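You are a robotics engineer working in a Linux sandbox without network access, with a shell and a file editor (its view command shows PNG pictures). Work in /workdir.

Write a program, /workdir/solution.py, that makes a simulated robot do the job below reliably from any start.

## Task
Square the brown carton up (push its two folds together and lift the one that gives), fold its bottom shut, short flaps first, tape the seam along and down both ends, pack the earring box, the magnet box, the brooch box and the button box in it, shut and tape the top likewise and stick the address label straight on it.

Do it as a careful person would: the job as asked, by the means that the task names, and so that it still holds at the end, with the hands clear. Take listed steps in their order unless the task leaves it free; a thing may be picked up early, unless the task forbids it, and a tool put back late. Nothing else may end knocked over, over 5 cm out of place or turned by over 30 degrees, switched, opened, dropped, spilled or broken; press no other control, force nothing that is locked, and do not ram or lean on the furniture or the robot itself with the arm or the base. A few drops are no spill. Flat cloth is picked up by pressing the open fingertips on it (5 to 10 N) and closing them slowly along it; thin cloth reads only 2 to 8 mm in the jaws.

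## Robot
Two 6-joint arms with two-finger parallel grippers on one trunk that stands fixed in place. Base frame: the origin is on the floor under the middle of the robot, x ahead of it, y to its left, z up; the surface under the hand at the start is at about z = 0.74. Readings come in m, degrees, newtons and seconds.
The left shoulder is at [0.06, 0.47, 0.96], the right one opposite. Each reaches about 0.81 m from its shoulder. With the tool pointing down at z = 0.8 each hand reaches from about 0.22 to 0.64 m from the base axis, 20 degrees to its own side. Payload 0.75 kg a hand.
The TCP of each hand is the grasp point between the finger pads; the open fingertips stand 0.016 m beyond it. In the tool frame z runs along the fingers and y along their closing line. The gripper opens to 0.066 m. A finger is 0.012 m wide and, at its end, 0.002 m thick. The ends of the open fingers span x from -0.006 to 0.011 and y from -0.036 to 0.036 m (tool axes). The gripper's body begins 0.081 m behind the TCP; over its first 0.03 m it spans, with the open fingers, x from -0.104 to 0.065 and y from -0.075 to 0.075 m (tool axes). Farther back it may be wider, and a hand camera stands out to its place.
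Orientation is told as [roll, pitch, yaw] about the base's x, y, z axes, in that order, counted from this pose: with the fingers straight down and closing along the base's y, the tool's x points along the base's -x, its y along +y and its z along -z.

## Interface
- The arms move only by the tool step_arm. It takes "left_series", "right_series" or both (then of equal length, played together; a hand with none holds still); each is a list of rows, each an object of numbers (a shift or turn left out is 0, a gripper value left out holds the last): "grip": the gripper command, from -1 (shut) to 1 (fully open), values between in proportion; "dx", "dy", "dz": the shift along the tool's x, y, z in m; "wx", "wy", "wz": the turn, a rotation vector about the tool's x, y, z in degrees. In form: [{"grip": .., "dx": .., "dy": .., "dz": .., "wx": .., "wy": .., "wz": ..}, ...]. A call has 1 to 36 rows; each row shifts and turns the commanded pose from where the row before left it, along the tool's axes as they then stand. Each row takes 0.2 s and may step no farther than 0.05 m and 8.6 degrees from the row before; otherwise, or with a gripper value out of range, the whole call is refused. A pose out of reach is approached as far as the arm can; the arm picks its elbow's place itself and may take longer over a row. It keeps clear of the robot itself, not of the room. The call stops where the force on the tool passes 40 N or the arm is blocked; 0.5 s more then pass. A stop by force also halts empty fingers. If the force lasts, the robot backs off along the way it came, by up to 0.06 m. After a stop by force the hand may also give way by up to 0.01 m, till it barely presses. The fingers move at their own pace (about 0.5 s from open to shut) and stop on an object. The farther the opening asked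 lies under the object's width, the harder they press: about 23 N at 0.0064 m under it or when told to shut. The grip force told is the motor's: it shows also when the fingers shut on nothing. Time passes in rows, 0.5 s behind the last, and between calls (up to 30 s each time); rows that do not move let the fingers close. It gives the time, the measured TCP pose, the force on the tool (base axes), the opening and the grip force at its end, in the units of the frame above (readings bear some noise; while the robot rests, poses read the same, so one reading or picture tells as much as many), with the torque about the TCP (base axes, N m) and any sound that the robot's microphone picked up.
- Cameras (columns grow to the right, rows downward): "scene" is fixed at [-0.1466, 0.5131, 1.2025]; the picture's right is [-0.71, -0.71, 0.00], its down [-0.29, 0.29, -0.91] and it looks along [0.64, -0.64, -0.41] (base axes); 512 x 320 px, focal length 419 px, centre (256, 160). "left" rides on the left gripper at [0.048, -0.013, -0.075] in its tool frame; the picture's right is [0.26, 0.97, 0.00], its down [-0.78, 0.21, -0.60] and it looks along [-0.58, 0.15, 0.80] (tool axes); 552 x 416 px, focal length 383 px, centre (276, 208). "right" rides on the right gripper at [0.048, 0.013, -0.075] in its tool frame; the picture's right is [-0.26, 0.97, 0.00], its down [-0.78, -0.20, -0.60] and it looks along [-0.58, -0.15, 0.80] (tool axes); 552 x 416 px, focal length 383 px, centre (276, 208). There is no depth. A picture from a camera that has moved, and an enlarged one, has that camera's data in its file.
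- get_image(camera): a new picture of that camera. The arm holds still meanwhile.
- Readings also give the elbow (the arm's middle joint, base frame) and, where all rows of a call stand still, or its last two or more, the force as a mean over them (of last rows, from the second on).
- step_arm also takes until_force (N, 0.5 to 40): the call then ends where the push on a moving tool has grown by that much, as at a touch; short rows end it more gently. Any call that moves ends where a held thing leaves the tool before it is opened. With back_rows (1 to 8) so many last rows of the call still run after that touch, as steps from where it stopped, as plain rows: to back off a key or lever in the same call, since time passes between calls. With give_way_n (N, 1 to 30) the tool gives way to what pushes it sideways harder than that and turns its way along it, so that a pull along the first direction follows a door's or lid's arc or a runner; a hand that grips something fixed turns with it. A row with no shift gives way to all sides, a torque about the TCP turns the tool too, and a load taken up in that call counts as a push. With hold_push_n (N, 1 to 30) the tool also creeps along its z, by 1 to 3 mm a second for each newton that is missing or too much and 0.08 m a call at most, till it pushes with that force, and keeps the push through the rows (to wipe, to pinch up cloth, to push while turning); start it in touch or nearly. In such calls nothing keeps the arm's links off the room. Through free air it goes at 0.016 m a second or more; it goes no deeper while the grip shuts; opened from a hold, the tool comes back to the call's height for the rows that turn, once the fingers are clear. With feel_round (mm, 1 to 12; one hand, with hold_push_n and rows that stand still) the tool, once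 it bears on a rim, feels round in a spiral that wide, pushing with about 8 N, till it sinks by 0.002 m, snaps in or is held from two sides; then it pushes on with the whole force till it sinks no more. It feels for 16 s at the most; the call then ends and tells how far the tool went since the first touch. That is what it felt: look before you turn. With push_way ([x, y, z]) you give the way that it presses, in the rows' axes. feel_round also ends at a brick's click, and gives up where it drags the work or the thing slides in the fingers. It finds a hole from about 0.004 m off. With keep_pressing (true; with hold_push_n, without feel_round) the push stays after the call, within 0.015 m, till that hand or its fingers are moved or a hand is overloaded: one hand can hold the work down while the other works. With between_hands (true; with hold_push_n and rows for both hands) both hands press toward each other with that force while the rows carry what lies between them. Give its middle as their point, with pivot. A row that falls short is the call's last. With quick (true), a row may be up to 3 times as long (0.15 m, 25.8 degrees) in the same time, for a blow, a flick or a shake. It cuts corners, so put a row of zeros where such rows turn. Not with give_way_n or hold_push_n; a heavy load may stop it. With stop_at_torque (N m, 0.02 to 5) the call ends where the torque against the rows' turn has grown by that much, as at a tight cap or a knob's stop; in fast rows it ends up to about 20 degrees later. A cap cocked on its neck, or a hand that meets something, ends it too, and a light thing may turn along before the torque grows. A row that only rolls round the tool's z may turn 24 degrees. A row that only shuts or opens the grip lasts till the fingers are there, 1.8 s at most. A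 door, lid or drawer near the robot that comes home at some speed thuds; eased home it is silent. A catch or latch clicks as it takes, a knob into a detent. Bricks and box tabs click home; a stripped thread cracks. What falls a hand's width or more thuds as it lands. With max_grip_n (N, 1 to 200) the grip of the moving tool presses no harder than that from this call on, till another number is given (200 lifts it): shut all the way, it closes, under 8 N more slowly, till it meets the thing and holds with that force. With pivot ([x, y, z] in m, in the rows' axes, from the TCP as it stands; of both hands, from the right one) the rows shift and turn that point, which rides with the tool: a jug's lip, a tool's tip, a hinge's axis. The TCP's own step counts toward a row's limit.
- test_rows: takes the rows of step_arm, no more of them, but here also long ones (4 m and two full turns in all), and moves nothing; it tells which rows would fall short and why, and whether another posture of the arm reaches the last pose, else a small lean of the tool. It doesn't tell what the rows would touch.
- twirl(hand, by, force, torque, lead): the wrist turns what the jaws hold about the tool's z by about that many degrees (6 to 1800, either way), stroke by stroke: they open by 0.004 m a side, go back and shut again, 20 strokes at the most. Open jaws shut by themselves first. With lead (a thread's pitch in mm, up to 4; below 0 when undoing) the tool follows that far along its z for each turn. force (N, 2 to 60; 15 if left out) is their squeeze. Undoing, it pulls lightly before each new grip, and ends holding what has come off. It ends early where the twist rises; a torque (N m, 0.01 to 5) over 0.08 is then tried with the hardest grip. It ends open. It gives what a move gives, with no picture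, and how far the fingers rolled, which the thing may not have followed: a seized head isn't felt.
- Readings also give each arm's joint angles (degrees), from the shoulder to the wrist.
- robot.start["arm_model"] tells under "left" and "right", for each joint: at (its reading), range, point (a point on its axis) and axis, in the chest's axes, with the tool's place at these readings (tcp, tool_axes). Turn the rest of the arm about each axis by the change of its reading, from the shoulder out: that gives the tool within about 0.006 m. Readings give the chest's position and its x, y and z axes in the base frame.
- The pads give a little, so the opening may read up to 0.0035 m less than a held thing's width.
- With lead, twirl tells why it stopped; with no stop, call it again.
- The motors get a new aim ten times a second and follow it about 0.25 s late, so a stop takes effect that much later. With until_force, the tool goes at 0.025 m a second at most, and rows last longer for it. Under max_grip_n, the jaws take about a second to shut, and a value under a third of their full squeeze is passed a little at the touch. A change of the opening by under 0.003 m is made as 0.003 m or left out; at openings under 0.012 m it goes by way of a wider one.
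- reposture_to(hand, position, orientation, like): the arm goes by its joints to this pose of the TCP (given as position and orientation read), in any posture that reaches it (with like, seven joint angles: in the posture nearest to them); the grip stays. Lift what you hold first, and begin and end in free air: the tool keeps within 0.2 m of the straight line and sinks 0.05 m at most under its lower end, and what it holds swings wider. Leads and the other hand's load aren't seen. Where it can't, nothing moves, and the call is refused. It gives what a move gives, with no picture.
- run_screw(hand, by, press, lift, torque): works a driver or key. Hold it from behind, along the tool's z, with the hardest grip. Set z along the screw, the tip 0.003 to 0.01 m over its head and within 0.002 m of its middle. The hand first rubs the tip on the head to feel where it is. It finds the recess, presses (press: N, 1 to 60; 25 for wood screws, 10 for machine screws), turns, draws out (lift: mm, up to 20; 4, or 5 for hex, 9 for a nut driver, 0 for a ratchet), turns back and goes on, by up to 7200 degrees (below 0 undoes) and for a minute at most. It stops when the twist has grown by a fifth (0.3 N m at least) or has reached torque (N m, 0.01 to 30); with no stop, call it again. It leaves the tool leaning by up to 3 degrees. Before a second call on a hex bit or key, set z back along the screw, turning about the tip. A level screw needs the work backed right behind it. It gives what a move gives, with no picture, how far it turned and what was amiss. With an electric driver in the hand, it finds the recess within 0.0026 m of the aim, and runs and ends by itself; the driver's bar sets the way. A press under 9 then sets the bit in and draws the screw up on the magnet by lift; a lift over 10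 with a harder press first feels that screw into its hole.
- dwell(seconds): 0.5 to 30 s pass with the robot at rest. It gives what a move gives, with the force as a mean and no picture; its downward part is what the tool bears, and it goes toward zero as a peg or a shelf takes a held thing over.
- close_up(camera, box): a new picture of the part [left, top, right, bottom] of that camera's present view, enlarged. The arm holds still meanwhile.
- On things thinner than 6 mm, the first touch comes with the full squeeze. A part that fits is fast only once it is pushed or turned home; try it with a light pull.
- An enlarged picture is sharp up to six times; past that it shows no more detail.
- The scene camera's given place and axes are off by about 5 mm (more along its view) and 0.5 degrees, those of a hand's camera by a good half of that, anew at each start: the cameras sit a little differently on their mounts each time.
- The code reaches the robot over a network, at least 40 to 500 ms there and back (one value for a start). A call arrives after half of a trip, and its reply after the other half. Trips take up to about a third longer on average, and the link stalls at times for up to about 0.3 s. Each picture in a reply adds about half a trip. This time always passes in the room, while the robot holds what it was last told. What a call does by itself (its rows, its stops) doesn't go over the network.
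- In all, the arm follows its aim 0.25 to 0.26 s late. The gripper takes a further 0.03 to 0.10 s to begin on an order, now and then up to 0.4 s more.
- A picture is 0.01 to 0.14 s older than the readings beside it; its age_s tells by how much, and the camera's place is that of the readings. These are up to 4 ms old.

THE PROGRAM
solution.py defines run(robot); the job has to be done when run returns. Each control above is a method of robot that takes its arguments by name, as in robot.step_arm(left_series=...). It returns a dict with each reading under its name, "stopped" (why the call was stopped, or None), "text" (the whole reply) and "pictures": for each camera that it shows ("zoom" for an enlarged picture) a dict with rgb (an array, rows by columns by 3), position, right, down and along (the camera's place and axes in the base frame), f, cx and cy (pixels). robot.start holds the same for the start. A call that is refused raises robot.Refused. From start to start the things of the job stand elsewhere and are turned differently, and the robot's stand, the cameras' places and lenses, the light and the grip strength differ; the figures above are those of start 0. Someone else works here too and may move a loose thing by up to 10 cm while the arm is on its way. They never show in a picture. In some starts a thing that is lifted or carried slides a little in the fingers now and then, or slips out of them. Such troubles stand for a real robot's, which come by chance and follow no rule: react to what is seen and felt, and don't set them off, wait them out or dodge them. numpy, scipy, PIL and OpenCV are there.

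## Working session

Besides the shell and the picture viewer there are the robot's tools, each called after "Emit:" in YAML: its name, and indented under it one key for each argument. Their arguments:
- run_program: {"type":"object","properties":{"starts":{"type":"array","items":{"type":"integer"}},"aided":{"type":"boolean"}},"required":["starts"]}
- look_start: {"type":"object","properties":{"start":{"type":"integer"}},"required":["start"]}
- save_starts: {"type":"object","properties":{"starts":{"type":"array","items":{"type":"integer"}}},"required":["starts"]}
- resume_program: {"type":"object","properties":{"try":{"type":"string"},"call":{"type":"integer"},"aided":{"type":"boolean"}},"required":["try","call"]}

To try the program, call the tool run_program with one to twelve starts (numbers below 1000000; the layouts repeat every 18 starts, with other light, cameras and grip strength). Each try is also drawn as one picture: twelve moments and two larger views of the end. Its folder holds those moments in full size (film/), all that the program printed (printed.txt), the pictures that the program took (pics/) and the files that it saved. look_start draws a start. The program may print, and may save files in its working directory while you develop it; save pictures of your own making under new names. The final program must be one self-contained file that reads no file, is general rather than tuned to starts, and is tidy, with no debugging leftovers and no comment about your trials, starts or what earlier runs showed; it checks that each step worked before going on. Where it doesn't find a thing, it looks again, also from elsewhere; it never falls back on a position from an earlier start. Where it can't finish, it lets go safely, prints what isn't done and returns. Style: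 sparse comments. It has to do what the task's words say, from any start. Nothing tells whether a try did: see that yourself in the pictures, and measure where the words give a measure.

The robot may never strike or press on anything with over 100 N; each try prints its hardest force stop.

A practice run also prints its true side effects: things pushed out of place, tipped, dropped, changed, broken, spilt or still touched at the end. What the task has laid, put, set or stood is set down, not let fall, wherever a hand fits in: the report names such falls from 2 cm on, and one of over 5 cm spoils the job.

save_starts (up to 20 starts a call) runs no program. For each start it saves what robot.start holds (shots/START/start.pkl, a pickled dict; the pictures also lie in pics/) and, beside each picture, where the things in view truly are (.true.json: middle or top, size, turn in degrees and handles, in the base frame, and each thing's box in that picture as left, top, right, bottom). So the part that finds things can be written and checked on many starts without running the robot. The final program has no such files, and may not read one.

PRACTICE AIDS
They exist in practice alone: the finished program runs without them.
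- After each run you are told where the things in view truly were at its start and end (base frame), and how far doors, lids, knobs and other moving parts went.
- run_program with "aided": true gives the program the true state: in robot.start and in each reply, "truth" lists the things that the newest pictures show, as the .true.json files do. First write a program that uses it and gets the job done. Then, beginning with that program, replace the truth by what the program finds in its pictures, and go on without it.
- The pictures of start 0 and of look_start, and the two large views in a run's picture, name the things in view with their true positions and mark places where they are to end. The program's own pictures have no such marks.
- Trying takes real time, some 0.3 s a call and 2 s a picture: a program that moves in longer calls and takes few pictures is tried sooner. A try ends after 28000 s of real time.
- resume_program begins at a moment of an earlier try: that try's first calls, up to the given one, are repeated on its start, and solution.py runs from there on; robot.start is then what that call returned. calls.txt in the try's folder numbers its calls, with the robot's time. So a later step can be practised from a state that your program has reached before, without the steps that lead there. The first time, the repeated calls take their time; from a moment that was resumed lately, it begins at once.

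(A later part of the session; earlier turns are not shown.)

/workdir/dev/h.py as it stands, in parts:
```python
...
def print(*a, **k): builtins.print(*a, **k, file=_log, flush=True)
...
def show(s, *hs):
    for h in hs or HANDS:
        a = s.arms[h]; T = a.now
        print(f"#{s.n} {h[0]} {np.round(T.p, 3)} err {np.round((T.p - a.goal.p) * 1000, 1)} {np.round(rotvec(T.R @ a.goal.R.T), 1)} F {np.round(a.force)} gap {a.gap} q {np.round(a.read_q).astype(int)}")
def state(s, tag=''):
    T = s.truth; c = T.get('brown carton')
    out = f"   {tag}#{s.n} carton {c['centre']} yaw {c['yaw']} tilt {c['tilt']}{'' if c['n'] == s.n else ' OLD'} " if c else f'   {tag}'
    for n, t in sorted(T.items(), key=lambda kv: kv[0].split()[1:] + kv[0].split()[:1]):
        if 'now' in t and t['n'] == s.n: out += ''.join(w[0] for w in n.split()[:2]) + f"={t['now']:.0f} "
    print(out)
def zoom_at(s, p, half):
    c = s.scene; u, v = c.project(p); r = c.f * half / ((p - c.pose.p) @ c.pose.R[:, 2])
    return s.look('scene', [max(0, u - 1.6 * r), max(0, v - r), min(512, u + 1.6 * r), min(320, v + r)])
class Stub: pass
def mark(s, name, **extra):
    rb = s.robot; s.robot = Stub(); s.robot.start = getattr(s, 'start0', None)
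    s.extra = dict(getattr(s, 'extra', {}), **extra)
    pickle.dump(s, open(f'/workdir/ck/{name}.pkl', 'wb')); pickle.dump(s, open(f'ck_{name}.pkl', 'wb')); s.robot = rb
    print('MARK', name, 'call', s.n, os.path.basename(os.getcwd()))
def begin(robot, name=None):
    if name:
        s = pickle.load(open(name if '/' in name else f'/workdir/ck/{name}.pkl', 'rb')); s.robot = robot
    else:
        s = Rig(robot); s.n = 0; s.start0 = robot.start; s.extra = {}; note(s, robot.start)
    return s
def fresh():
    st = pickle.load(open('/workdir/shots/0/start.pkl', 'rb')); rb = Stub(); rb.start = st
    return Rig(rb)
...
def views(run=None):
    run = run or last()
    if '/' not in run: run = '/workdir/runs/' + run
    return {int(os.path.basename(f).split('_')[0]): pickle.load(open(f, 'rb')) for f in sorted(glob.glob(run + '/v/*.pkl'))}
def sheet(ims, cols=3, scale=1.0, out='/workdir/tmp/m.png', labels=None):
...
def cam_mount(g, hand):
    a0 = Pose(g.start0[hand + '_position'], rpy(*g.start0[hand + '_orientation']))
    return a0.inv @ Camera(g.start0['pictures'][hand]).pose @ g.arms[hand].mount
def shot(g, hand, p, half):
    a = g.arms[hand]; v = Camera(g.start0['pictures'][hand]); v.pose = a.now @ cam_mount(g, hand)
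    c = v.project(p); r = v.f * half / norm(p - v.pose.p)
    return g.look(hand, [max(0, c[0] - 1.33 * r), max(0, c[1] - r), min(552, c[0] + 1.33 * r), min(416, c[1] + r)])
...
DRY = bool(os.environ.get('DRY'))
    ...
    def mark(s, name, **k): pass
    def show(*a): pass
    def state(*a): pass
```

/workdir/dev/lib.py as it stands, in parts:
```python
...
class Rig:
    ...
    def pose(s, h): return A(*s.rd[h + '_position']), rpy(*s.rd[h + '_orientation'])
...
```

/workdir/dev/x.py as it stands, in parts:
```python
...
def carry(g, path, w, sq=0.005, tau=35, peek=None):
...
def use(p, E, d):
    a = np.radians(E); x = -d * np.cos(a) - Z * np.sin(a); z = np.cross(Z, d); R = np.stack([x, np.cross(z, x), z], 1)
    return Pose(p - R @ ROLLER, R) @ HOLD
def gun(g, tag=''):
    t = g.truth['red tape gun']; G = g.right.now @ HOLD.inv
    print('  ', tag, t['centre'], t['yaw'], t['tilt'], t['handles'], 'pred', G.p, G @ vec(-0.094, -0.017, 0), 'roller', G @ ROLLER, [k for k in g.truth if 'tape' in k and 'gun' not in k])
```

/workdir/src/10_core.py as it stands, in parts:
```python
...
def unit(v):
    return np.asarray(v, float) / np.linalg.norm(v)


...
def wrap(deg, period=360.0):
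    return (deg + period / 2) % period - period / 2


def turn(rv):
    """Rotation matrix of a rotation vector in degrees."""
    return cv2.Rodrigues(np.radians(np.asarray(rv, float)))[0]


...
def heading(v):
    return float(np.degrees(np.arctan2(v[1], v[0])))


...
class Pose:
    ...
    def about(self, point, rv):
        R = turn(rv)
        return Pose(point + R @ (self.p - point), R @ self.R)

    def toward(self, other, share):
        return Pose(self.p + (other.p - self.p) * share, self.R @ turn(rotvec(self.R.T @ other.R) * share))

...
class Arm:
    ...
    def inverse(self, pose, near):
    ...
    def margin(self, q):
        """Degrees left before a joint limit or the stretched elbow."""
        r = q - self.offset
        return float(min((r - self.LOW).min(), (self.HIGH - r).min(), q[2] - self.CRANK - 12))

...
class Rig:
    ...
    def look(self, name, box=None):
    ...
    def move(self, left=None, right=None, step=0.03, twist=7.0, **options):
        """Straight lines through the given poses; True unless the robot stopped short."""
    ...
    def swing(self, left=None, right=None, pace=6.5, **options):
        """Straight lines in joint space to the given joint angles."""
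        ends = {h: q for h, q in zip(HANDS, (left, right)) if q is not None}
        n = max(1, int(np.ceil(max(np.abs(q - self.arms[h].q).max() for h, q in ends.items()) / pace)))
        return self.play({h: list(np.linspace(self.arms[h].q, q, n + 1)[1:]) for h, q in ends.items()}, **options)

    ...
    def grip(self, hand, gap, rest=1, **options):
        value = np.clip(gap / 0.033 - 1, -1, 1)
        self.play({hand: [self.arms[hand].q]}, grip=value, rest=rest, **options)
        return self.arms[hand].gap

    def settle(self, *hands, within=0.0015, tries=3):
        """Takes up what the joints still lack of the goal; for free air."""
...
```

View /workdir/tmp/m.png

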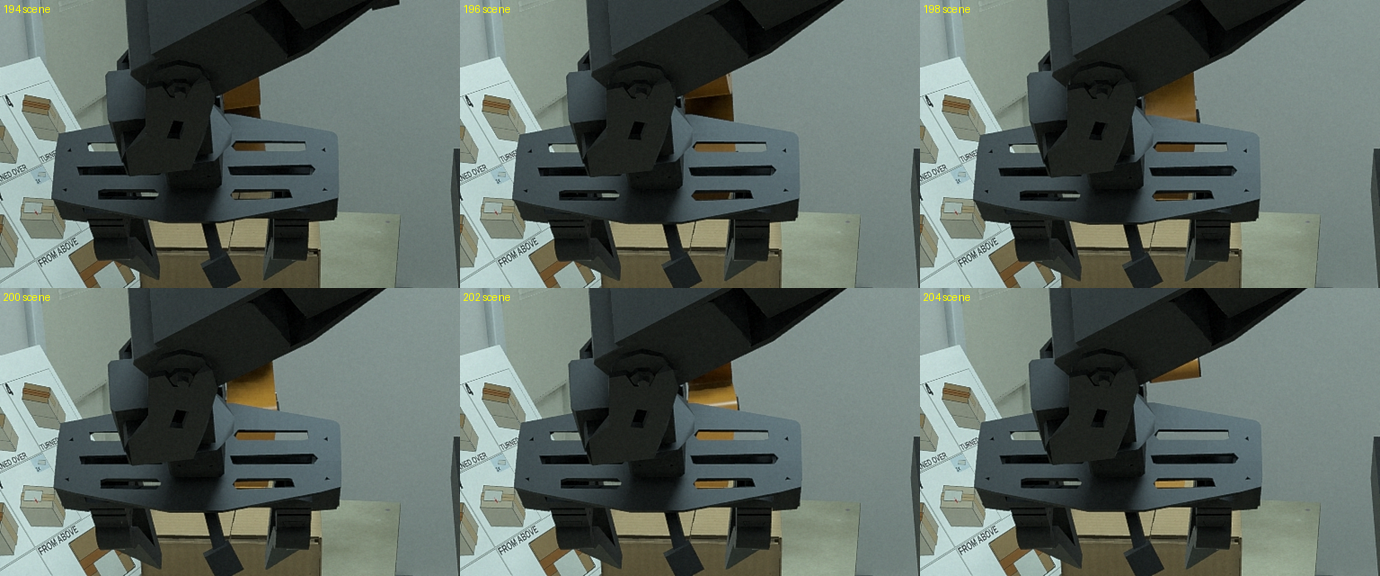

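```bash
cd /workdir; ls $(dev/L)/film; python3 -c "
from PIL import Image
import glob
for f in sorted(glob.glob('runs/039_start1/film/*')): print(f, Image.open(f).size)
print(Image.open('runs/039_start1/film.png').size)"; tail -18 $(dev/L)/calls.txt | cut -c1-150
```

```text
00_355s.png
01_355s.png
02_374s.png
03_374s.png
04_374s.png
05_394s.png
06_394s.png
07_417s.png
08_417s.png
09_417s.png
10_435s.png
11_435s.png
runs/039_start1/film/00_355s.png (640, 400)
runs/039_start1/film/01_355s.png (640, 400)
runs/039_start1/film/02_374s.png (640, 400)
runs/039_start1/film/03_374s.png (640, 400)
runs/039_start1/film/04_374s.png (640, 400)
runs/039_start1/film/05_394s.png (640, 400)
runs/039_start1/film/06_394s.png (640, 400)
runs/039_start1/film/07_417s.png (640, 400)
runs/039_start1/film/08_417s.png (640, 400)
runs/039_start1/film/09_417s.png (640, 400)
runs/039_start1/film/10_435s.png (640, 400)
runs/039_start1/film/11_435s.png (640, 400)
(1280, 1000)
187 393.8 s step_arm
188 394.1 s close_up
189 396.9 s step_arm
190 400.1 s step_arm
191 405.2 s step_arm
192 409.4 s step_arm
193 413.5 s step_arm
194 413.9 s close_up
195 416.9 s step_arm
196 417.2 s close_up
197 420.2 s step_arm
198 420.5 s close_up
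199 425.5 s step_arm
200 425.9 s close_up
201 431.1 s step_arm
202 431.4 s close_up
203 434.6 s step_arm
204 434.9 s close_up
```

View /workdir/runs/039_start1/film.png

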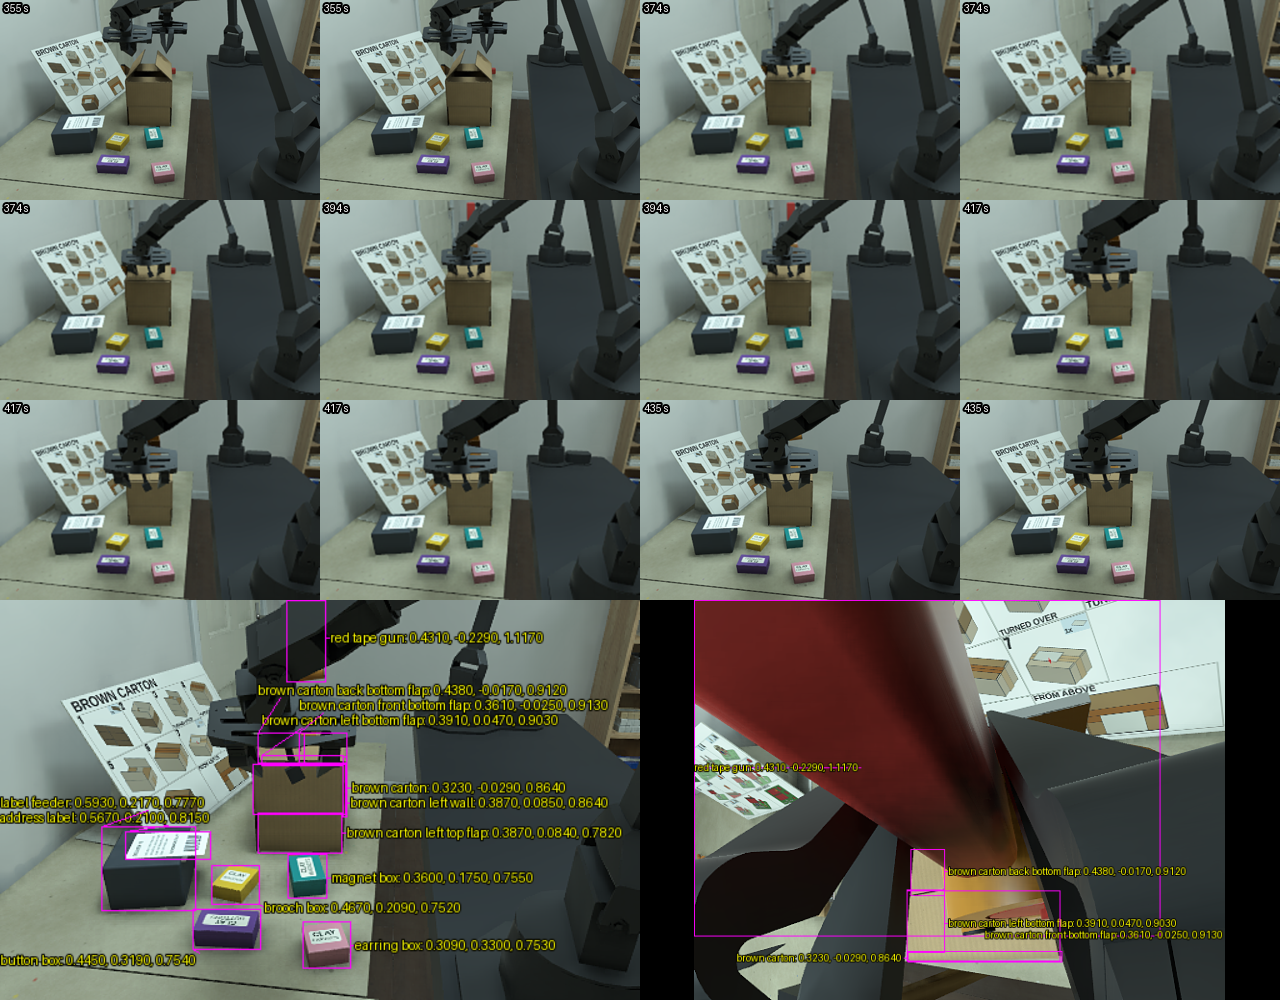

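```bash
cd /workdir; cat >> dev/x.py <<'E'
def eye(g, hand, at, frm, roll=0):
    """tool pose that puts the hand camera at frm with `at` in the clear upper part of the picture"""
    M = cam_mount(g, hand); z = unit(at - frm); x = unit(np.cross(z, Z)); R = np.stack([x, np.cross(z, x), z], 1) @ turn(Z * roll)
    return Pose(frm, R) @ M.inv
def watch(g, hand, at, frm):
    a = g.arms[hand]; best = None
    for roll in range(0, 360, 15):
        T = eye(g, hand, at, frm, roll); q = a.inverse(T, a.q); m_ = min(a.margin(q), 15) - 0.02 * np.abs(q - a.q).max()
        if best is None or m_ > best[0]: best = m_, q, roll, T
    print('watch', best[:3], best[3].p); g.swing(**{hand: best[1]}, rest=2)
def upright(v):
    d = -Z @ v.pose.R; a = np.degrees(np.arctan2(d[0], d[1])); h, w = v.rgb.shape[:2]
    return cv2.warpAffine(v.rgb, cv2.getRotationMatrix2D((w / 2, h / 2), -a, 1), (w, h))
E
cat > dev/su <<'E'
#!/usr/bin/env python3
import sys; sys.path.insert(0,'/workdir/dev')
from x import *
a=sys.argv[1:];o={'-r':None,'-c':3,'-s':0.9}
while a and a[0] in o: o[a[0]]=a[1];a=a[2:]
V=views(o['-r']);ks=sorted(V)
sel=ks[int(a[0]):] if a and a[0][0]=='-' else ([int(x) for x in a] or ks[-6:])
print(ks[-30:]);sheet([cv2.convertScaleAbs(upright(V[k]),alpha=1.2) for k in sel],int(o['-c']),float(o['-s']),labels=[str(k) for k in sel])
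E
chmod +x dev/su
cat > solution.py <<'E'
import sys; sys.path.insert(0, '/workdir/dev')
from x import *
def run(robot):
    g = begin(robot, 'tape1')
    B = Pose((0.400, -0.02, 0.915), turn(Z * -83)); u, v = B.R[:, 0], B.R[:, 1]
    def peek(tag=''): show(g, 'right'); shot(g, 'left', B @ vec(0.05, 0, 0.04), 0.1); state(g, tag); gun(g)
    W = lambda x, z, E=100: use(B @ vec(x, 0.004, z), E, -u)
    g.move(left=g.left.goal + Z * 0.1)
    watch(g, 'left', B @ vec(0.05, 0, 0.03), vec(0.2, 0.12, 1.08)); peek('start')
    mark(g, 'tape2')
    g.move(right=W(0.03, 0.04, 80), step=0.005, rest=2); peek('lift')
    g.move(right=W(0.03, 0.08, 80), step=0.005, rest=2); peek('lift')
    g.move(right=W(0.05, 0.08, 100), step=0.005, rest=2); peek('tilt')
    g.move(right=W(0.08, 0.08, 120), step=0.005, rest=2); peek('tilt')
    g.move(right=W(0.10, 0.12, 120), step=0.005, rest=2); peek('tilt')
E
dev/dry | grep -v pred
```

```text
watch (np.float64(13.741021644707603), array([ -52.5421,   -7.4121,  128.8696, -104.6995,   28.875 ,   26.7775]), 90) [0.2528 0.0648 1.0381]
dry ok
```

Emit:
resume_program:
  try: "039_start1"
  call: 194
  aided: true

```text
start 1: the program ran to its end; ended at 443 s after 13 calls; force stops 0; side effects: order gun is still touched; picture: runs/040_start1/film.png
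truly, at the start (base frame, m): brown carton middle [0.426, -0.021, 0.742], turned -97.0 degrees; earring box middle [0.309, 0.33, 0.753], turned -161.0 degrees; brown carton inside top [0.384, -0.016, 0.818], turned -97.0 degrees; magnet box middle [0.36, 0.175, 0.755], turned -72.0 degrees; brooch box middle [0.467, 0.209, 0.752], turned 169.0 degrees; button box middle [0.445, 0.319, 0.754], turned 4.0 degrees; address label middle [0.567, 0.21, 0.815], turned -76.0 degrees; brown carton front bottom flap middle [0.34, -0.011, 0.742], turned to 0.0 degrees (shut 90.0, open 0.0); brown carton left bottom flap middle [0.348, 0.018, 0.748], turned to 0.0 degrees (shut 90.0, open 0.0); brown carton back bottom flap middle [0.323, -0.16, 0.751], turned to 0.0 degrees (shut 90.0, open 0.0); brown carton left wall middle [0.43, 0.009, 0.748], turned to 2.0 degrees (shut 90.0, open 0.0); brown carton back wall middle [0.409, -0.17, 0.751], turned to 178.0 degrees (shut 90.0, open 0.0); brown carton left top flap middle [0.511, -0.001, 0.748], turned to 0.0 degrees (shut 90.0, open 0.0); brown carton front top flap middle [0.512, -0.031, 0.742], turned to 0.0 degrees (shut 90.0, open 0.0); brown carton back top flap middle [0.495, -0.18, 0.751], turned to 0.0 degrees (shut 90.0, open 0.0); carton leaflet middle [0.684, -0.096, 0.873], turned -101.0 degrees
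truly, at the end (base frame, m): brown carton middle [0.323, -0.03, 0.864], turned -83.0 degrees; earring box middle [0.309, 0.33, 0.753], turned -161.0 degrees; brown carton inside top [0.4, -0.021, 0.906], turned -83.0 degrees; magnet box middle [0.36, 0.175, 0.755], turned -72.0 degrees; brooch box middle [0.467, 0.209, 0.752], turned 169.0 degrees; button box middle [0.445, 0.319, 0.754], turned 4.0 degrees; address label middle [0.567, 0.21, 0.815], turned -76.0 degrees; red tape gun middle [0.431, -0.229, 1.117], turned 112.0 degrees; brown carton front bottom flap middle [0.361, -0.025, 0.912], turned to 89.5 degrees (shut 90.0, open 0.0); brown carton left bottom flap middle [0.391, 0.047, 0.903], turned to 97.3 degrees (shut 90.0, open 0.0); brown carton left wall middle [0.387, 0.085, 0.864], turned to 89.4 degrees (shut 90.0, open 0.0); brown carton back bottom flap middle [0.438, -0.017, 0.912], turned to 90.6 degrees (shut 90.0, open 0.0); brown carton right bottom flap middle [0.408, -0.09, 0.904], turned to 95.9 degrees (shut 90.0, open 0.0); brown carton front top flap middle [0.325, -0.029, 0.778], turned to 2.0 degrees (shut 90.0, open 0.0); brown carton left top flap middle [0.388, 0.084, 0.782], turned to 1.3 degrees (shut 90.0, open 0.0); brown carton back wall middle [0.476, -0.013, 0.864], turned to 90.6 degrees (shut 90.0, open 0.0)
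truly, parts that move: brown carton front bottom flap turns from 90 (shut) to 0 (open) degrees: 0 at the start, 0 to 90.7 on the way, 89.5 at the end; brown carton left bottom flap turns from 90 (shut) to 0 (open) degrees: 0 at the start, 0 to 97.3 on the way, 97.3 at the end; brown carton back bottom flap turns from 90 (shut) to 0 (open) degrees: 0 at the start, 0 to 90.7 on the way, 90.6 at the end; brown carton left wall turns from 90 (shut) to 0 (open) degrees: 2 at the start, 2 to 89.4 on the way, 89.4 at the end; brown carton back wall turns from 90 (shut) to 0 (open) degrees: 178 at the start, 90.6 to 178 on the way, 90.6 at the end; brown carton left top flap turns from 90 (shut) to 0 (open) degrees: 0 at the start, 0 to 1.3 on the way, 1.3 at the end; brown carton front top flap turns from 90 (shut) to 0 (open) degrees: 0 at the start, 0 to 2.2 on the way, 2 at the end; brown carton back top flap turns from 90 (shut) to 0 (open) degrees: 0 at the start, 0 to 1.8 on the way, 1.4 at the end
```

```bash
cd /workdir; cat $(dev/L)/log.txt | cut -c1-200 | grep -v carton; dev/su -c 3 -s 0.9 -6
```

```text
watch (np.float64(13.741021644707603), array([ -52.5421,   -7.4121,  128.8696, -104.6995,   28.875 ,   26.7775]), 90) [0.2528 0.0648 1.0381]
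#196 r [ 0.417 -0.056  1.123] err [ 3.3 -1.4 13.8] [ 0.5 -1.8  0. ] F [-3. -7.  1.] gap 0.0254 q [  64   20   66  -46   72 -119]
    [0.421, -0.089, 1.076] -92.0 84 [[0.417, -0.037, 1.155]] pred [ 0.4164 -0.0824  1.0732] [ 0.4096 -0.0504  1.163 ] roller [ 0.4168 -0.0494  0.9318] []
MARK tape2 call 197 040_start1
   TEXT 198 ['heard: rip']
#198 r [ 0.413 -0.054  1.149] err [0.2 1.  3.3] [ 0.8 -0.5 -0.3] F [ -7. -16. -12.] gap 0.0218 q [  64   22   58  -44   77 -124]
    [0.411, -0.075, 1.096] -118.0 83 [[0.417, -0.041, 1.184]] pred [ 0.412  -0.0792  1.0996] [ 0.4073 -0.0476  1.1896] roller [ 0.4096 -0.0456  0.9583] []
#200 r [ 0.413 -0.054  1.189] err [-0.2  0.2  2.8] [ 0.8 -0.4 -0.4] F [ -8. -17. -15.] gap 0.0218 q [  64   25   45  -43   83 -131]
    [0.41, -0.075, 1.135] -118.0 83 [[0.417, -0.042, 1.224]] pred [ 0.4115 -0.08    1.1391] [ 0.407  -0.0485  1.2292] roller [ 0.4089 -0.0463  0.9979] []
#202 r [ 0.426 -0.136  1.169] err [ 1.9  2.5 -3.7] [-0.2 -0.1 -0.4] F [ 8. 14.  2.] gap 0.0218 q [  53    1   83  -33   56 -117]
    [0.42, -0.14, 1.11] 134.0 83 [[0.432, -0.137, 1.204]] pred [ 0.4215 -0.1446  1.1136] [ 0.4213 -0.1439  1.2091] roller [ 0.4128 -0.0672  0.991 ] []
#204 r [ 0.436 -0.225  1.137] err [ 1.4 -0.3 -0.9] [-0.7 -0.  -0.3] F [10.  8. -0.] gap 0.0218 q [  35  -14  108   -9   29 -128]
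    [0.428, -0.209, 1.078] 112.0 84 [[0.443, -0.238, 1.168]] pred [ 0.4292 -0.2145  1.082 ] [ 0.433  -0.2454  1.1723] roller [ 0.4157 -0.101   0.9925] []
   TEXT 206 ['heard: snap']
#206 r [ 0.438 -0.244  1.175] err [ 1.6  0.1 -2.9] [-0.5  0.1 -0.3] F [  2.   2. -11.] gap 0.0218 q [  31  -16  103   -2   36 -136]
    [0.431, -0.229, 1.117] 112.0 84 [[0.446, -0.257, 1.206]] pred [ 0.4317 -0.2338  1.1201] [ 0.4357 -0.265   1.2103] roller [ 0.4181 -0.1199  1.031 ] []
[197, 199, 201, 203, 205, 207]
```

View /workdir/tmp/m.png

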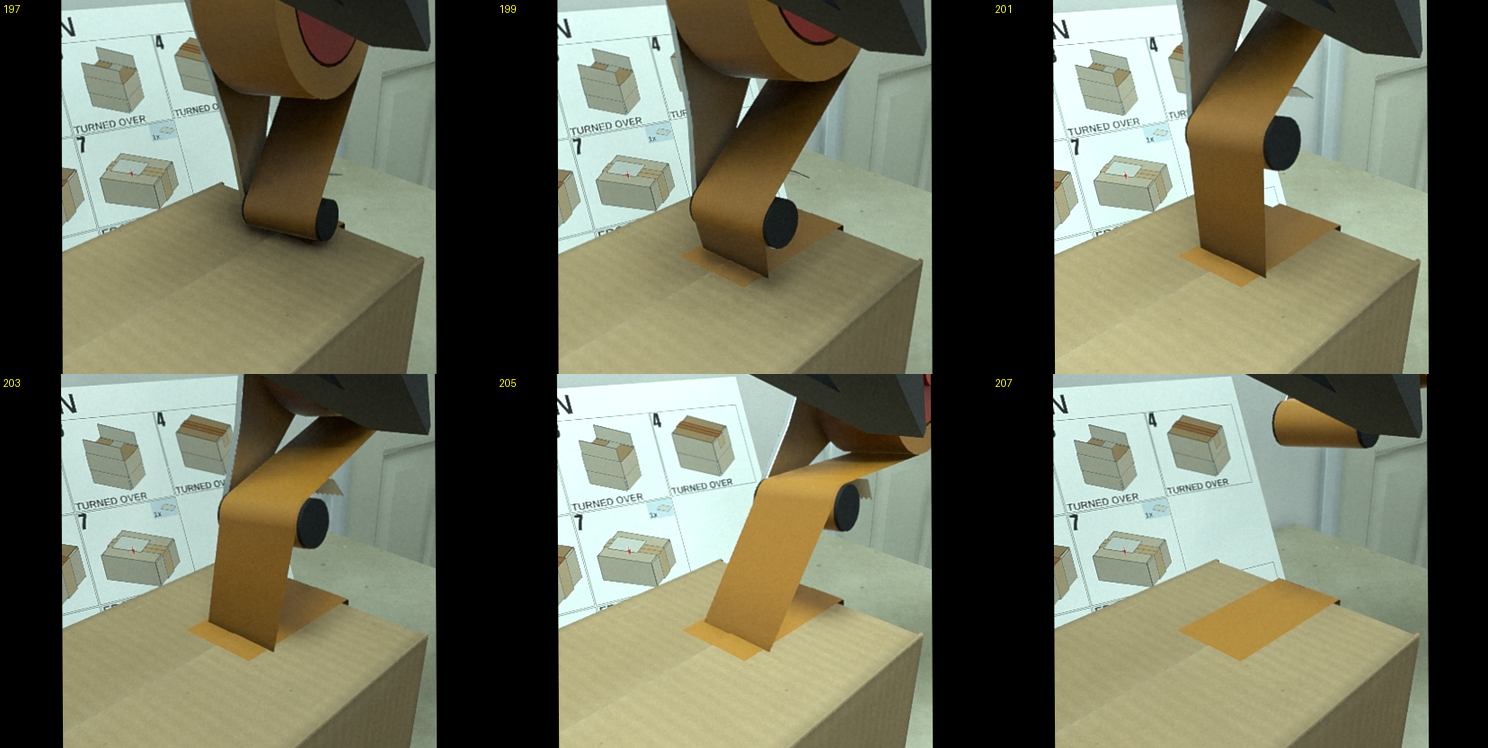

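```bash
cd /workdir
cat > tmp/reach.py <<'E'
import sys; sys.path.insert(0,'/workdir/dev')
from x import *
g=fresh(); a=g.right
def path(B,E0,E1):
    u=B.R[:,0]; W=lambda x,z,E: use(B@vec(x,0,z),E,-u)
    Em=(E0+E1)/2
    return [W(.16,-.05,E0),W(.12,-.055,E0),W(.12,0.01,E0),W(0,.013,Em),W(-.12,.013,E1),W(-.12,-.055,E1),W(-.12,-.055,E1+15),W(-.15,-.02,E1+15)]
def score(P):
    best=None
    for flip in (0,1):
        q=a.inverse(P[0],vec(0,0,0,0,90,0)); q[3:]=wrap(q[3:])
        if flip: q[3:]=wrap(q[3:]+180); q[4]=-wrap(q[4]-180)
        w=99;at=P[0];why=None
        for to in P:
            for k in range(3):
                q=a.inverse(at.toward(to,(k+1)/3),q); m_=min(a.margin(q),abs(q[4]))
                if m_<w: w=m_; why=np.round(q).astype(int)
            at=to
        if best is None or w>best[0]: best=w,why
    return best
for E0,E1 in ((80,42),):
  for yaw in (-90,-75,-60,-45,-30,-15):
    print('E',E0,E1,'yaw',yaw)
    for x in (0.33,0.37,0.41):
        print('  x',x,' '.join(f'{y:+.2f}:{score(path(Pose((x,y,0.915),turn(Z*yaw)),E0,E1))[0]:4.0f}' for y in (-.3,-.25,-.2,-.15,-.1,-.05,0,.05,.1)))
for yaw,x,y in ((-60,.35,-.1),(-45,.37,-.05),(-30,.37,0),(-15,.38,0)): print(yaw,x,y,score(path(Pose((x,y,0.915),turn(Z*yaw)),80,42)))
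E
python3 -B tmp/reach.py
```

```text
E 80 42 yaw -90
  x 0.33 -0.30:  13 -0.25:   9 -0.20: -12 -0.15: -12 -0.10: -12 -0.05: -12 +0.00: -12 +0.05: -12 +0.10: -12
  x 0.37 -0.30:  12 -0.25:  -8 -0.20: -12 -0.15: -12 -0.10: -12 -0.05: -12 +0.00: -12 +0.05: -12 +0.10: -12
  x 0.41 -0.30:  12 -0.25: -12 -0.20: -12 -0.15: -12 -0.10: -12 -0.05: -12 +0.00: -12 +0.05: -12 +0.10: -12
E 80 42 yaw -75
  x 0.33 -0.30: -73 -0.25:   3 -0.20:  18 -0.15: -12 -0.10: -12 -0.05: -12 +0.00: -12 +0.05: -12 +0.10: -12
  x 0.37 -0.30: -73 -0.25:  -1 -0.20:  15 -0.15: -12 -0.10: -12 -0.05: -12 +0.00: -12 +0.05: -12 +0.10: -12
  x 0.41 -0.30: -70 -0.25:  -4 -0.20:   8 -0.15: -12 -0.10: -12 -0.05: -12 +0.00: -12 +0.05: -12 +0.10: -12
E 80 42 yaw -60
  x 0.33 -0.30: -76 -0.25: -74 -0.20: -71 -0.15:   5 -0.10: -12 -0.05: -12 +0.00: -12 +0.05: -12 +0.10: -12
  x 0.37 -0.30: -72 -0.25: -71 -0.20: -68 -0.15:  -3 -0.10: -12 -0.05: -12 +0.00: -12 +0.05: -12 +0.10: -12
  x 0.41 -0.30: -69 -0.25: -68 -0.20: -65 -0.15:  -9 -0.10: -12 -0.05: -12 +0.00: -12 +0.05: -12 +0.10: -12
E 80 42 yaw -45
  x 0.33 -0.30: -74 -0.25: -72 -0.20: -70 -0.15: -67 -0.10: -63 -0.05:  -7 +0.00: -12 +0.05: -12 +0.10: -12
  x 0.37 -0.30: -72 -0.25: -70 -0.20: -67 -0.15: -64 -0.10: -60 -0.05: -54 +0.00: -12 +0.05: -12 +0.10: -12
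  x 0.41 -0.30: -70 -0.25: -68 -0.20: -65 -0.15: -61 -0.10: -57 -0.05: -51 +0.00: -12 +0.05: -12 +0.10: -12
E 80 42 yaw -30
  x 0.33 -0.30: -73 -0.25: -73 -0.20: -70 -0.15: -67 -0.10: -63 -0.05: -59 +0.00: -53 +0.05: -45 +0.10: -32
  x 0.37 -0.30: -71 -0.25: -71 -0.20: -69 -0.15: -66 -0.10: -62 -0.05: -57 +0.00: -50 +0.05: -42 +0.10: -30
  x 0.41 -0.30: -68 -0.25: -69 -0.20: -68 -0.15: -65 -0.10: -61 -0.05: -55 +0.00: -48 +0.05: -39 +0.10: -26
E 80 42 yaw -15
  x 0.33 -0.30: -67 -0.25: -69 -0.20: -70 -0.15: -69 -0.10: -67 -0.05: -63 +0.00: -58 +0.05: -51 +0.10: -42
  x 0.37 -0.30: -60 -0.25: -65 -0.20: -68 -0.15: -68 -0.10: -66 -0.05: -63 +0.00: -57 +0.05: -50 +0.10: -41
  x 0.41 -0.30: -52 -0.25: -62 -0.20: -67 -0.15: -68 -0.10: -66 -0.05: -62 +0.00: -56 +0.05: -49 +0.10: -40
-60 0.35 -0.1 (-11.791796608122757, array([  90,   61,   12,  -66,   98, -160]))
-45 0.37 -0.05 (-54.43093001656564, array([ 88,  30,  70, -59,  65, 225]))
-30 0.37 0 (-50.200501062167746, array([ 91,  27,  77, -63,  55, 221]))
-15 0.38 0 (-57.18220077779068, array([ 95,  16, 100, -80,  46, 228]))
```

```bash
cd /workdir; cat > tmp/reach.py <<'E'
import sys; sys.path.insert(0,'/workdir/dev')
from x import *
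import x as xx
g=fresh(); a=g.right
def path(B,E0,E1):
    u=B.R[:,0]; W=lambda x,z,E: use(B@vec(x,0,z),E,-u)
    Em=(E0+E1)/2
    return [W(.16,-.05,E0),W(.12,-.055,E0),W(.12,0.01,E0),W(0,.013,Em),W(-.12,.013,E1),W(-.12,-.055,E1),W(-.12,-.055,E1+15),W(-.15,-.02,E1+15)]
def score(P,show=False):
    best=None
    for flip in (0,1):
        q=a.inverse(P[0],vec(0,0,0,0,90,0)); q[3:]=wrap(q[3:])
        if flip: q[3:]=wrap(q[3:]+180); q[4]=-wrap(q[4]-180)
        w=99;at=P[0];why=None;Q=[]
        for to in P:
            for k in range(3):
                q=a.inverse(at.toward(to,(k+1)/3),q); m_=min(a.margin(q),abs(q[4]))
                if m_<w: w=m_; why=np.round(q).astype(int)
            at=to; Q.append(np.round(q).astype(int))
        if best is None or w>best[0]: best=w,why,np.array(Q)
    return best
if __name__=='__main__':
  print(score(path(Pose((.37,0,0.915),turn(Z*-30)),80,42))[2])
  xx.HOLD=Pose((-0.050,-0.017,-0.005), turn(Y*-50)@turn(Z*180)@DOWN)
  for E0,E1 in ((80,42),):
   for yaw in (-75,-60,-45,-30,-15,0):
    print('E',E0,E1,'yaw',yaw)
    for x in (0.33,0.37,0.41):
        print('  x',x,' '.join(f'{y:+.2f}:{score(path(Pose((x,y,0.915),turn(Z*yaw)),E0,E1))[0]:4.0f}' for y in (-.2,-.15,-.1,-.05,0,.05,.1)))
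  print(score(path(Pose((.37,-.05,0.915),turn(Z*-30)),80,42))[2])
E
python3 -B tmp/reach.py
```

```text
[[ 37  18  80  23  33 138]
 [ 42  16  85  17  29 146]
 [ 42  15  74  13  40 151]
 [ 72  12  82 -42  43 198]
 [ 95  31  63 -65  67 208]
 [ 95  34  72 -69  63 220]
 [ 89  24  79 -59  51 221]
 [ 92  26  69 -55  58 215]]
E 80 42 yaw -75
  x 0.33 -0.20: -12 -0.15: -12 -0.10: -12 -0.05: -12 +0.00: -12 +0.05: -12 +0.10: -12
  x 0.37 -0.20: -12 -0.15: -12 -0.10: -12 -0.05: -12 +0.00: -12 +0.05: -12 +0.10: -12
  x 0.41 -0.20: -12 -0.15: -12 -0.10: -12 -0.05: -12 +0.00: -12 +0.05: -12 +0.10: -12
E 80 42 yaw -60
  x 0.33 -0.20:  22 -0.15:   5 -0.10: -12 -0.05: -12 +0.00: -12 +0.05: -12 +0.10: -12
  x 0.37 -0.20:  25 -0.15:   4 -0.10: -12 -0.05: -12 +0.00: -12 +0.05: -12 +0.10: -12
  x 0.41 -0.20:  29 -0.15:  -2 -0.10: -12 -0.05: -12 +0.00: -12 +0.05: -12 +0.10: -12
E 80 42 yaw -45
  x 0.33 -0.20:  33 -0.15:  31 -0.10:  25 -0.05: -12 +0.00: -12 +0.05: -12 +0.10: -12
  x 0.37 -0.20:  38 -0.15:  35 -0.10:  27 -0.05: -12 +0.00: -12 +0.05: -12 +0.10: -12
  x 0.41 -0.20:  39 -0.15:  38 -0.10:  27 -0.05: -12 +0.00: -12 +0.05: -12 +0.10: -12
E 80 42 yaw -30
  x 0.33 -0.20:  43 -0.15:  40 -0.10:  39 -0.05:  37 +0.00:  17 +0.05: -12 +0.10: -12
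  x 0.37 -0.20:  43 -0.15:  42 -0.10:  42 -0.05:  38 +0.00:  20 +0.05: -12 +0.10: -12
  x 0.41 -0.20:  42 -0.15:  43 -0.10:  45 -0.05:  38 +0.00:  22 +0.05: -12 +0.10: -12
E 80 42 yaw -15
  x 0.33 -0.20:  41 -0.15:  42 -0.10:  42 -0.05:  44 +0.00:  35 +0.05:  17 +0.10: -12
  x 0.37 -0.20:  39 -0.15:  39 -0.10:  40 -0.05:  35 +0.00:  21 +0.05: -12 +0.10: -12
  x 0.41 -0.20:  36 -0.15:  37 -0.10:  32 -0.05:  20 +0.00: -12 +0.05: -12 +0.10: -12
E 80 42 yaw 0
  x 0.33 -0.20:  26 -0.15:  34 -0.10:  35 -0.05:  31 +0.00:  14 +0.05: -12 +0.10: -12
  x 0.37 -0.20:  24 -0.15:  29 -0.10:  29 -0.05:  13 +0.00: -12 +0.05: -12 +0.10: -12
  x 0.41 -0.20:  24 -0.15:  21 -0.10:   4 -0.05: -12 +0.00: -12 +0.05: -12 +0.10: -12
[[ 33  17  78  14  46 -36]
 [ 38  13  84  10  42 -30]
 [ 38  13  72   8  55 -28]
 [ 70   8  83 -36  54  12]
 [ 96  27  67 -59  77  27]
 [ 96  29  76 -62  72  37]
 [ 88  19  82 -50  61  35]
 [ 92  21  72 -48  68  31]]
```

```bash
cd /workdir; ls shots/0 shots/0/pics; python3 - <<'E'
import json,glob
for s in range(18):
    T={}
    for f in sorted(glob.glob(f'shots/{s}/pics/*.true.json')):
        d=json.load(open(f)); d=d if isinstance(d,list) else d.get('things',d)
        for t in d: T[t['name']]=t
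    f=lambda n:(f"{T[n]['centre'][0]:.2f},{T[n]['centre'][1]:+.2f},{T[n]['yaw']:+4.0f}" if n in T else '       -       ')
    print(f'{s:2d}',*[k[:4]+' '+f(k) for k in ('brown carton','red tape gun','carton leaflet','label feeder','earring box','magnet box','brooch box','button box')])
E
```

```text
shots/0:
pics
start.pkl

shots/0/pics:
000_left.json
000_left.png
000_left.true.json
000_right.json
000_right.png
000_right.true.json
000_scene.json
000_scene.png
000_scene.true.json
 0 brow 0.44,-0.12, -90 red         -        cart        -        labe        -        earr 0.34,+0.06, +35 magn 0.44,+0.18,-123 broo 0.47,+0.06,  +2 butt 0.32,+0.23, -91
 1 brow 0.43,-0.02, -97 red         -        cart 0.68,-0.10,-101 labe        -        earr 0.31,+0.33,-161 magn 0.36,+0.17, -72 broo 0.47,+0.21,+169 butt 0.45,+0.32,  +4
 2 brow 0.43,-0.16, -90 red         -        cart        -        labe        -        earr 0.30,+0.08, -69 magn 0.34,+0.24,-152 broo 0.42,+0.04, -92 butt 0.46,+0.21, +41
 3 brow 0.48,-0.15,-105 red         -        cart        -        labe        -        earr 0.54,+0.03,+124 magn 0.35,+0.20, +19 broo 0.38,+0.04,+137 butt 0.48,+0.22, +89
 4 brow 0.48,-0.23,-113 red         -        cart        -        labe 0.60,+0.10, -85 earr 0.39,-0.04,+159 magn 0.43,+0.15, -79 broo 0.52,-0.05,+108 butt 0.39,+0.24,  +3
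 5 brow 0.46,-0.10, -86 red         -        cart        -        labe        -        earr 0.37,+0.28, -91 magn 0.49,+0.08,+148 broo 0.38,+0.07,+163 butt 0.46,+0.25, -63
 6 brow 0.39,-0.14, -61 red         -        cart        -        labe        -        earr 0.31,+0.03,  +9 magn 0.32,+0.15,+155 broo 0.49,+0.23, +33 butt 0.33,+0.26,+162
 7 brow 0.42,-0.14, -92 red         -        cart 0.67,-0.21, -90 labe        -        earr 0.30,+0.03,-105 magn 0.30,+0.20,+148 broo 0.41,+0.07,-104 butt 0.40,+0.20, +75
 8 brow 0.45,-0.20,-100 red         -        cart        -        labe 0.60,+0.09, -90 earr 0.29,+0.03,  +2 magn 0.40,+0.12, +74 broo 0.37,+0.25,  -7 butt 0.45,+0.23, -76
 9 brow        -        red         -        cart        -        labe 0.61,+0.10,-109 earr 0.39,-0.00,+129 magn 0.47,+0.09,+174 broo 0.43,+0.18,-158 butt 0.33,+0.11, +22
10 brow        -        red         -        cart        -        labe        -        earr 0.54,+0.22, -89 magn 0.53,+0.13,-165 broo 0.59,-0.03, +81 butt 0.39,+0.04, -48
11 brow 0.41,-0.05, -79 red         -        cart        -        labe 0.62,+0.22, -69 earr 0.34,+0.16,-170 magn 0.46,+0.18,+155 broo 0.36,+0.28,-105 butt 0.51,+0.39,-104
12 brow 0.37,-0.12, -82 red         -        cart 0.70,-0.11, -93 labe        -        earr 0.32,+0.07,-178 magn 0.42,+0.10, -18 broo 0.52,+0.06, -79 butt 0.39,+0.20, -86
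13 brow 0.43,-0.11, -90 red         -        cart        -        labe 0.60,+0.14, -90 earr 0.45,+0.29,+125 magn 0.33,+0.18, -27 broo 0.45,+0.14,-177 butt 0.34,+0.28, +90
14 brow 0.41,-0.16, -85 red         -        cart        -        labe 0.57,+0.10, -88 earr 0.30,+0.12,+178 magn 0.32,+0.23,-115 broo 0.45,+0.02, -26 butt 0.42,+0.13,+142
15 brow 0.48,-0.06, -90 red         -        cart        -        labe 0.65,+0.19, -90 earr 0.34,+0.34,+143 magn 0.48,+0.23, +79 broo 0.40,+0.16,-179 butt 0.50,+0.11, +36
16 brow 0.38,-0.09, -97 red         -        cart        -        labe 0.61,+0.21,-108 earr 0.35,+0.10, +33 magn 0.33,+0.22, -82 broo 0.47,+0.17, +54 butt 0.45,+0.28, -67
17 brow 0.40,-0.16, -91 red         -        cart 0.69,-0.21, -91 labe        -        earr 0.33,+0.19, -99 magn 0.34,+0.03,  -8 broo 0.45,+0.06, +69 butt 0.44,+0.16, +34
```

```bash
cd /workdir; grep -ho "red tape gun middle [^;]*" runs/00*/*.txt runs/01*/*.txt 2>/dev/null | sort | uniq -c | head; python3 -B - <<'E'
import sys; sys.path.insert(0,'/workdir/dev')
from x import *
g=fresh(); a=g.right
for f in sorted(glob.glob('runs/0[01]*/v/*.pkl')):
    try: v=pickle.load(open(f,'rb'))
    except Exception as e: continue
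    t=getattr(v,'truth',{}).get('red tape gun')
    if t: print(f, t['centre'], t['yaw'])
for tilt in (0,20,45):
  print('tilt',tilt)
  for x,y in ((.43,-.44),(.5,-.44),(.43,-.58),(.52,-.58)):
    out=[]
    for yaw in (-15,-7,0,7,14):
        T=Pose((x,y,0.77),turn(Z*yaw))@Pose((-0.050,-0.017,-0.005), turn(Y*-tilt)@turn(Z*180)@DOWN)
        r=[]
        for near in (vec(0,0,0,0,60,0),vec(0,0,0,0,-60,0)):
            q=a.inverse(T,near); q[3:]=wrap(q[3:])
            for o in (q, np.r_[q[:3],wrap(q[3]+180),-q[4],wrap(q[5]+180)]): r.append((a.margin(o),np.round(o[3:]).astype(int)))
        m_,q=max(r,key=lambda k:k[0]); out.append(f'{yaw}:{m_:3.0f}{q}')
    print(' ',x,y,*out)
E
```

```text
runs/010_start1/v/007_left.pkl [0.496, -0.439, 0.769] 8.0
runs/010_start1/v/008_right.pkl [0.496, -0.439, 0.769] 8.0
runs/010_start1/v/010_left.pkl [0.496, -0.439, 0.769] 8.0
runs/010_start1/v/011_right.pkl [0.496, -0.439, 0.769] 8.0
runs/010_start1/v/013_left.pkl [0.496, -0.439, 0.769] 8.0
runs/010_start1/v/014_right.pkl [0.496, -0.439, 0.769] 8.0
runs/010_start1/v/016_left.pkl [0.496, -0.439, 0.769] 8.0
runs/010_start1/v/017_right.pkl [0.496, -0.439, 0.769] 8.0
runs/014_start1/v/034_right.pkl [0.496, -0.439, 0.769] 8.0
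runs/014_start1/v/035_right.pkl [0.496, -0.439, 0.769] 8.0
runs/015_start1/v/045_scene.pkl [0.496, -0.439, 0.769] 8.0
runs/015_start1/v/052_scene.pkl [0.496, -0.439, 0.769] 8.0
runs/015_start1/v/054_scene.pkl [0.496, -0.439, 0.769] 8.0
runs/015_start1/v/056_scene.pkl [0.496, -0.439, 0.769] 8.0
runs/015_start1/v/059_scene.pkl [0.496, -0.439, 0.769] 8.0
runs/016_start1/v/035_left.pkl [0.496, -0.439, 0.769] 8.0
runs/016_start1/v/037_left.pkl [0.496, -0.439, 0.769] 8.0
runs/016_start1/v/039_left.pkl [0.496, -0.439, 0.769] 8.0
runs/017_start1/v/036_left.pkl [0.496, -0.439, 0.769] 8.0
runs/017_start1/v/038_left.pkl [0.496, -0.439, 0.769] 8.0
runs/017_start1/v/041_scene.pkl [0.496, -0.439, 0.769] 8.0
runs/017_start1/v/043_scene.pkl [0.496, -0.439, 0.769] 8.0
runs/017_start1/v/045_scene.pkl [0.496, -0.439, 0.769] 8.0
runs/017_start1/v/047_scene.pkl [0.496, -0.439, 0.769] 8.0
runs/017_start1/v/051_scene.pkl [0.496, -0.439, 0.769] 8.0
runs/019_start1/v/036_left.pkl [0.496, -0.439, 0.769] 8.0
runs/019_start1/v/038_left.pkl [0.496, -0.439, 0.769] 8.0
runs/019_start1/v/043_scene.pkl [0.496, -0.439, 0.769] 8.0
tilt 0
  0.43 -0.44 -15: 11[   0   32 -160] -7:  1[   0   32 -170] 0: -7[   0   32 -178] 7: -3[  0  32 174] 14:  5[  0  33 166]
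  0.5 -0.44 -15: 10[   0   40 -161] -7:  1[   0   40 -170] 0: -7[   0   40 -178] 7: -3[  0  40 174] 14:  5[  0  41 166]
  0.43 -0.58 -15: -4[  0  34 175] -7:  5[  0  34 166] 0: 13[  0  35 158] 7: 20[  0  35 151] 14: 28[  0  36 143]
  0.52 -0.58 -15: -8[  0  44 179] -7:  0[  0  45 171] 0:  8[  0  45 163] 7: 16[  0  46 155] 14: 23[  0  46 148]
tilt 20
  0.43 -0.44 -15: 32[-65   9 -91] -7: 32[ -64    5 -104] 0: 23[ -30    2 -148] 7: 32[ 49   3 125] 14: 33[ 59   7 105]
  0.5 -0.44 -15: 44[ -33   14 -126] -7: 23[ -22   11 -148] 0: -2[  -5   10 -173] 7: 11[ 13  11 160] 14: 32[ 26  13 139]
  0.43 -0.58 -15: 24[ 28   4 147] -7: 37[ 48   8 116] 0: 38[ 51  11 104] 7: 40[50 15 97] 14: 43[48 19 91]
  0.52 -0.58 -15: -7[  1  14 178] -7: 16[ 15  15 155] 0: 32[ 23  18 139] 7: 39[ 28  21 126] 14: 37[ 31  24 115]
tilt 45
  0.43 -0.44 -15: 21[-145   43   -2] -7:  9[-161   45    0] 0: -6[-176   45    0] 7:  0[170  45   0] 14: 15[155  43   1]
  0.5 -0.44 -15: 28[-142   34  -11] -7: 10[-160   34   -6] 0: -6[-176   34   -1] 7:  2[168  33   4] 14: 18[152  33   9]
  0.43 -0.58 -15: -2[172  42   1] -7: 15[155  41   3] 0: 26[140  40   6] 7: 30[125  39  11] 14: 34[111  39  17]
  0.52 -0.58 -15: -8[  -1  -29 -179] -7: 11[159  29   9] 0: 29[141  29  16] 7: 36[125  30  24] 14: 35[109  32  32]
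```

```bash
cd /workdir
cat > solution.py <<'E'
import sys; sys.path.insert(0, '/workdir/dev')
from x import *
import x as xx
def centre(g, z=0.915):
    t = g.truth['brown carton']; R = turn(Z * t['yaw']); return Pose(np.r_[(t['centre'] + R[:, 1] * 0.0765)[:2], z], R)
def run(robot):
    g = begin(robot, 'long0')
    B = Pose((0.402, -0.018, 0.835), turn(Z * -83)); to = Pose((0.41, -0.1, 0.835), turn(Z * -45)); u = B.R[:, 0]
    def peek(tag=''): show(g); zoom_at(g, B.p, 0.22); state(g, tag)
    g.move(**{h: g.arms[h].goal + Z * 0.03 + u * (-0.12 if h == 'left' else 0.12) for h in HANDS})
    carry(g, [B, B.toward(to, 0.5), to], -Z, sq=0.007, tau=40, peek=lambda B: peek('shift'))
    peek('off'); B = centre(g) if not DRY else to + Z * 0.08; u = B.R[:, 0]; print(B.p, heading(u))
    R = B.R @ turn(Y * -42) @ DOWN; H = Pose(B @ vec(-0.06, 0, 0) - R @ vec(0.009, 0, 0.016), R)
    g.move(left=g.left.goal + Z * 0.08); g.move(left=H + Z * 0.09, grip=1, rest=2); g.settle('left')
    g.move(left=H - Z * 0.02, step=0.008, rest=2); peek('hold')
    mark(g, 'hold0', B=B)
    xx.HOLD = Pose((-0.050, -0.017, -0.005), turn(Y * -42) @ turn(Z * 180) @ DOWN)
    G = Pose((0.496, -0.439, 0.772), turn(Z * 8)); T = G @ xx.HOLD; T = T.about(T.p, Z * 3)
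    g.move(right=g.right.goal + Z * 0.1)
    q = g.right.inverse(T + Z * 0.08, vec(0, 0, 0, 160, 30, 0)); print(q)
    g.swing(right=g.right.inverse(T + Z * 0.25, vec(0, 0, 0, 0, 30, 0)) * [1, 1, 1, 0, 0, 0] + vec(0, 0, 0, 90, 20, 0)); g.swing(right=q, grip=0.5, rest=2); g.look('right')
    g.move(right=T + Z * 0.03, rest=1); g.settle('right'); g.move(right=T, step=0.008, rest=1); show(g, 'right'); g.look('right')
    g.grip('right', 0, rest=4); show(g, 'right')
    g.move(right=T + Z * 0.03, step=0.008, rest=1); g.look('right'); gun(g)
    g.move(right=T + Z * 0.08, step=0.01, rest=2); show(g, 'right'); g.look('right'); gun(g)
    mark(g, 'gun2')
E
dev/dry
```

```text
enter left 10 [-31.   8. 114. 116. -42. -85.]
enter right 9 [  21.   16.  101.   57.   62. -104.]
Traceback (most recent call last):
  File "<string>", line 2, in <module>
    import runpy; runpy.run_path('/workdir/solution.py')['run'](None); print('dry ok')
                  ~~~~~~~~~~~~~~~~~~~~~~~~~~~~~~~~~~~~~~~~~~~~~^^^^^^
  File "/workdir/solution.py", line 11, in run
    carry(g, [B, B.toward(to, 0.5), to], -Z, sq=0.007, tau=40, peek=lambda B: peek('shift'))
    ~~~~~^^^^^^^^^^^^^^^^^^^^^^^^^^^^^^^^^^^^^^^^^^^^^^^^^^^^^^^^^^^^^^^^^^^^^^^^^^^^^^^^^^^
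  File "/workdir/dev/x.py", line 21, in carry
    g.move(**off, step=0.008); g.move(**{h: off[h] + Z * 0.1 + B.R[:, 0] * (-0.02 if h == 'left' else 0.02) for h in HANDS})
                               ~~~~~~^^^^^^^^^^^^^^^^^^^^^^^^^^^^^^^^^^^^^^^^^^^^^^^^^^^^^^^^^^^^^^^^^^^^^^^^^^^^^^^^^^^^^^^
  File "m.py", line 259, in move
    return self.play(tracks, **options)
           ~~~~~~~~~^^^^^^^^^^^^^^^^^^^
  File "/workdir/dev/h.py", line 122, in play
    return _play(s, tracks, **k)
  File "m.py", line 275, in play
    raise Trouble(f'a place is out of reach of the {h} arm')
m.Trouble: a place is out of reach of the right arm
#177 l n=6 end [-67  31 106 -77 -17  62] margin 36 at [-67  31 106 -77 -17  62] jump 25 q5min 11 <<<
#180 r n=4 end [  14   68   12   49  121 -103] margin -12 at [  14   68   12   49  121 -103] jump 15 q5min 103 <<<
```

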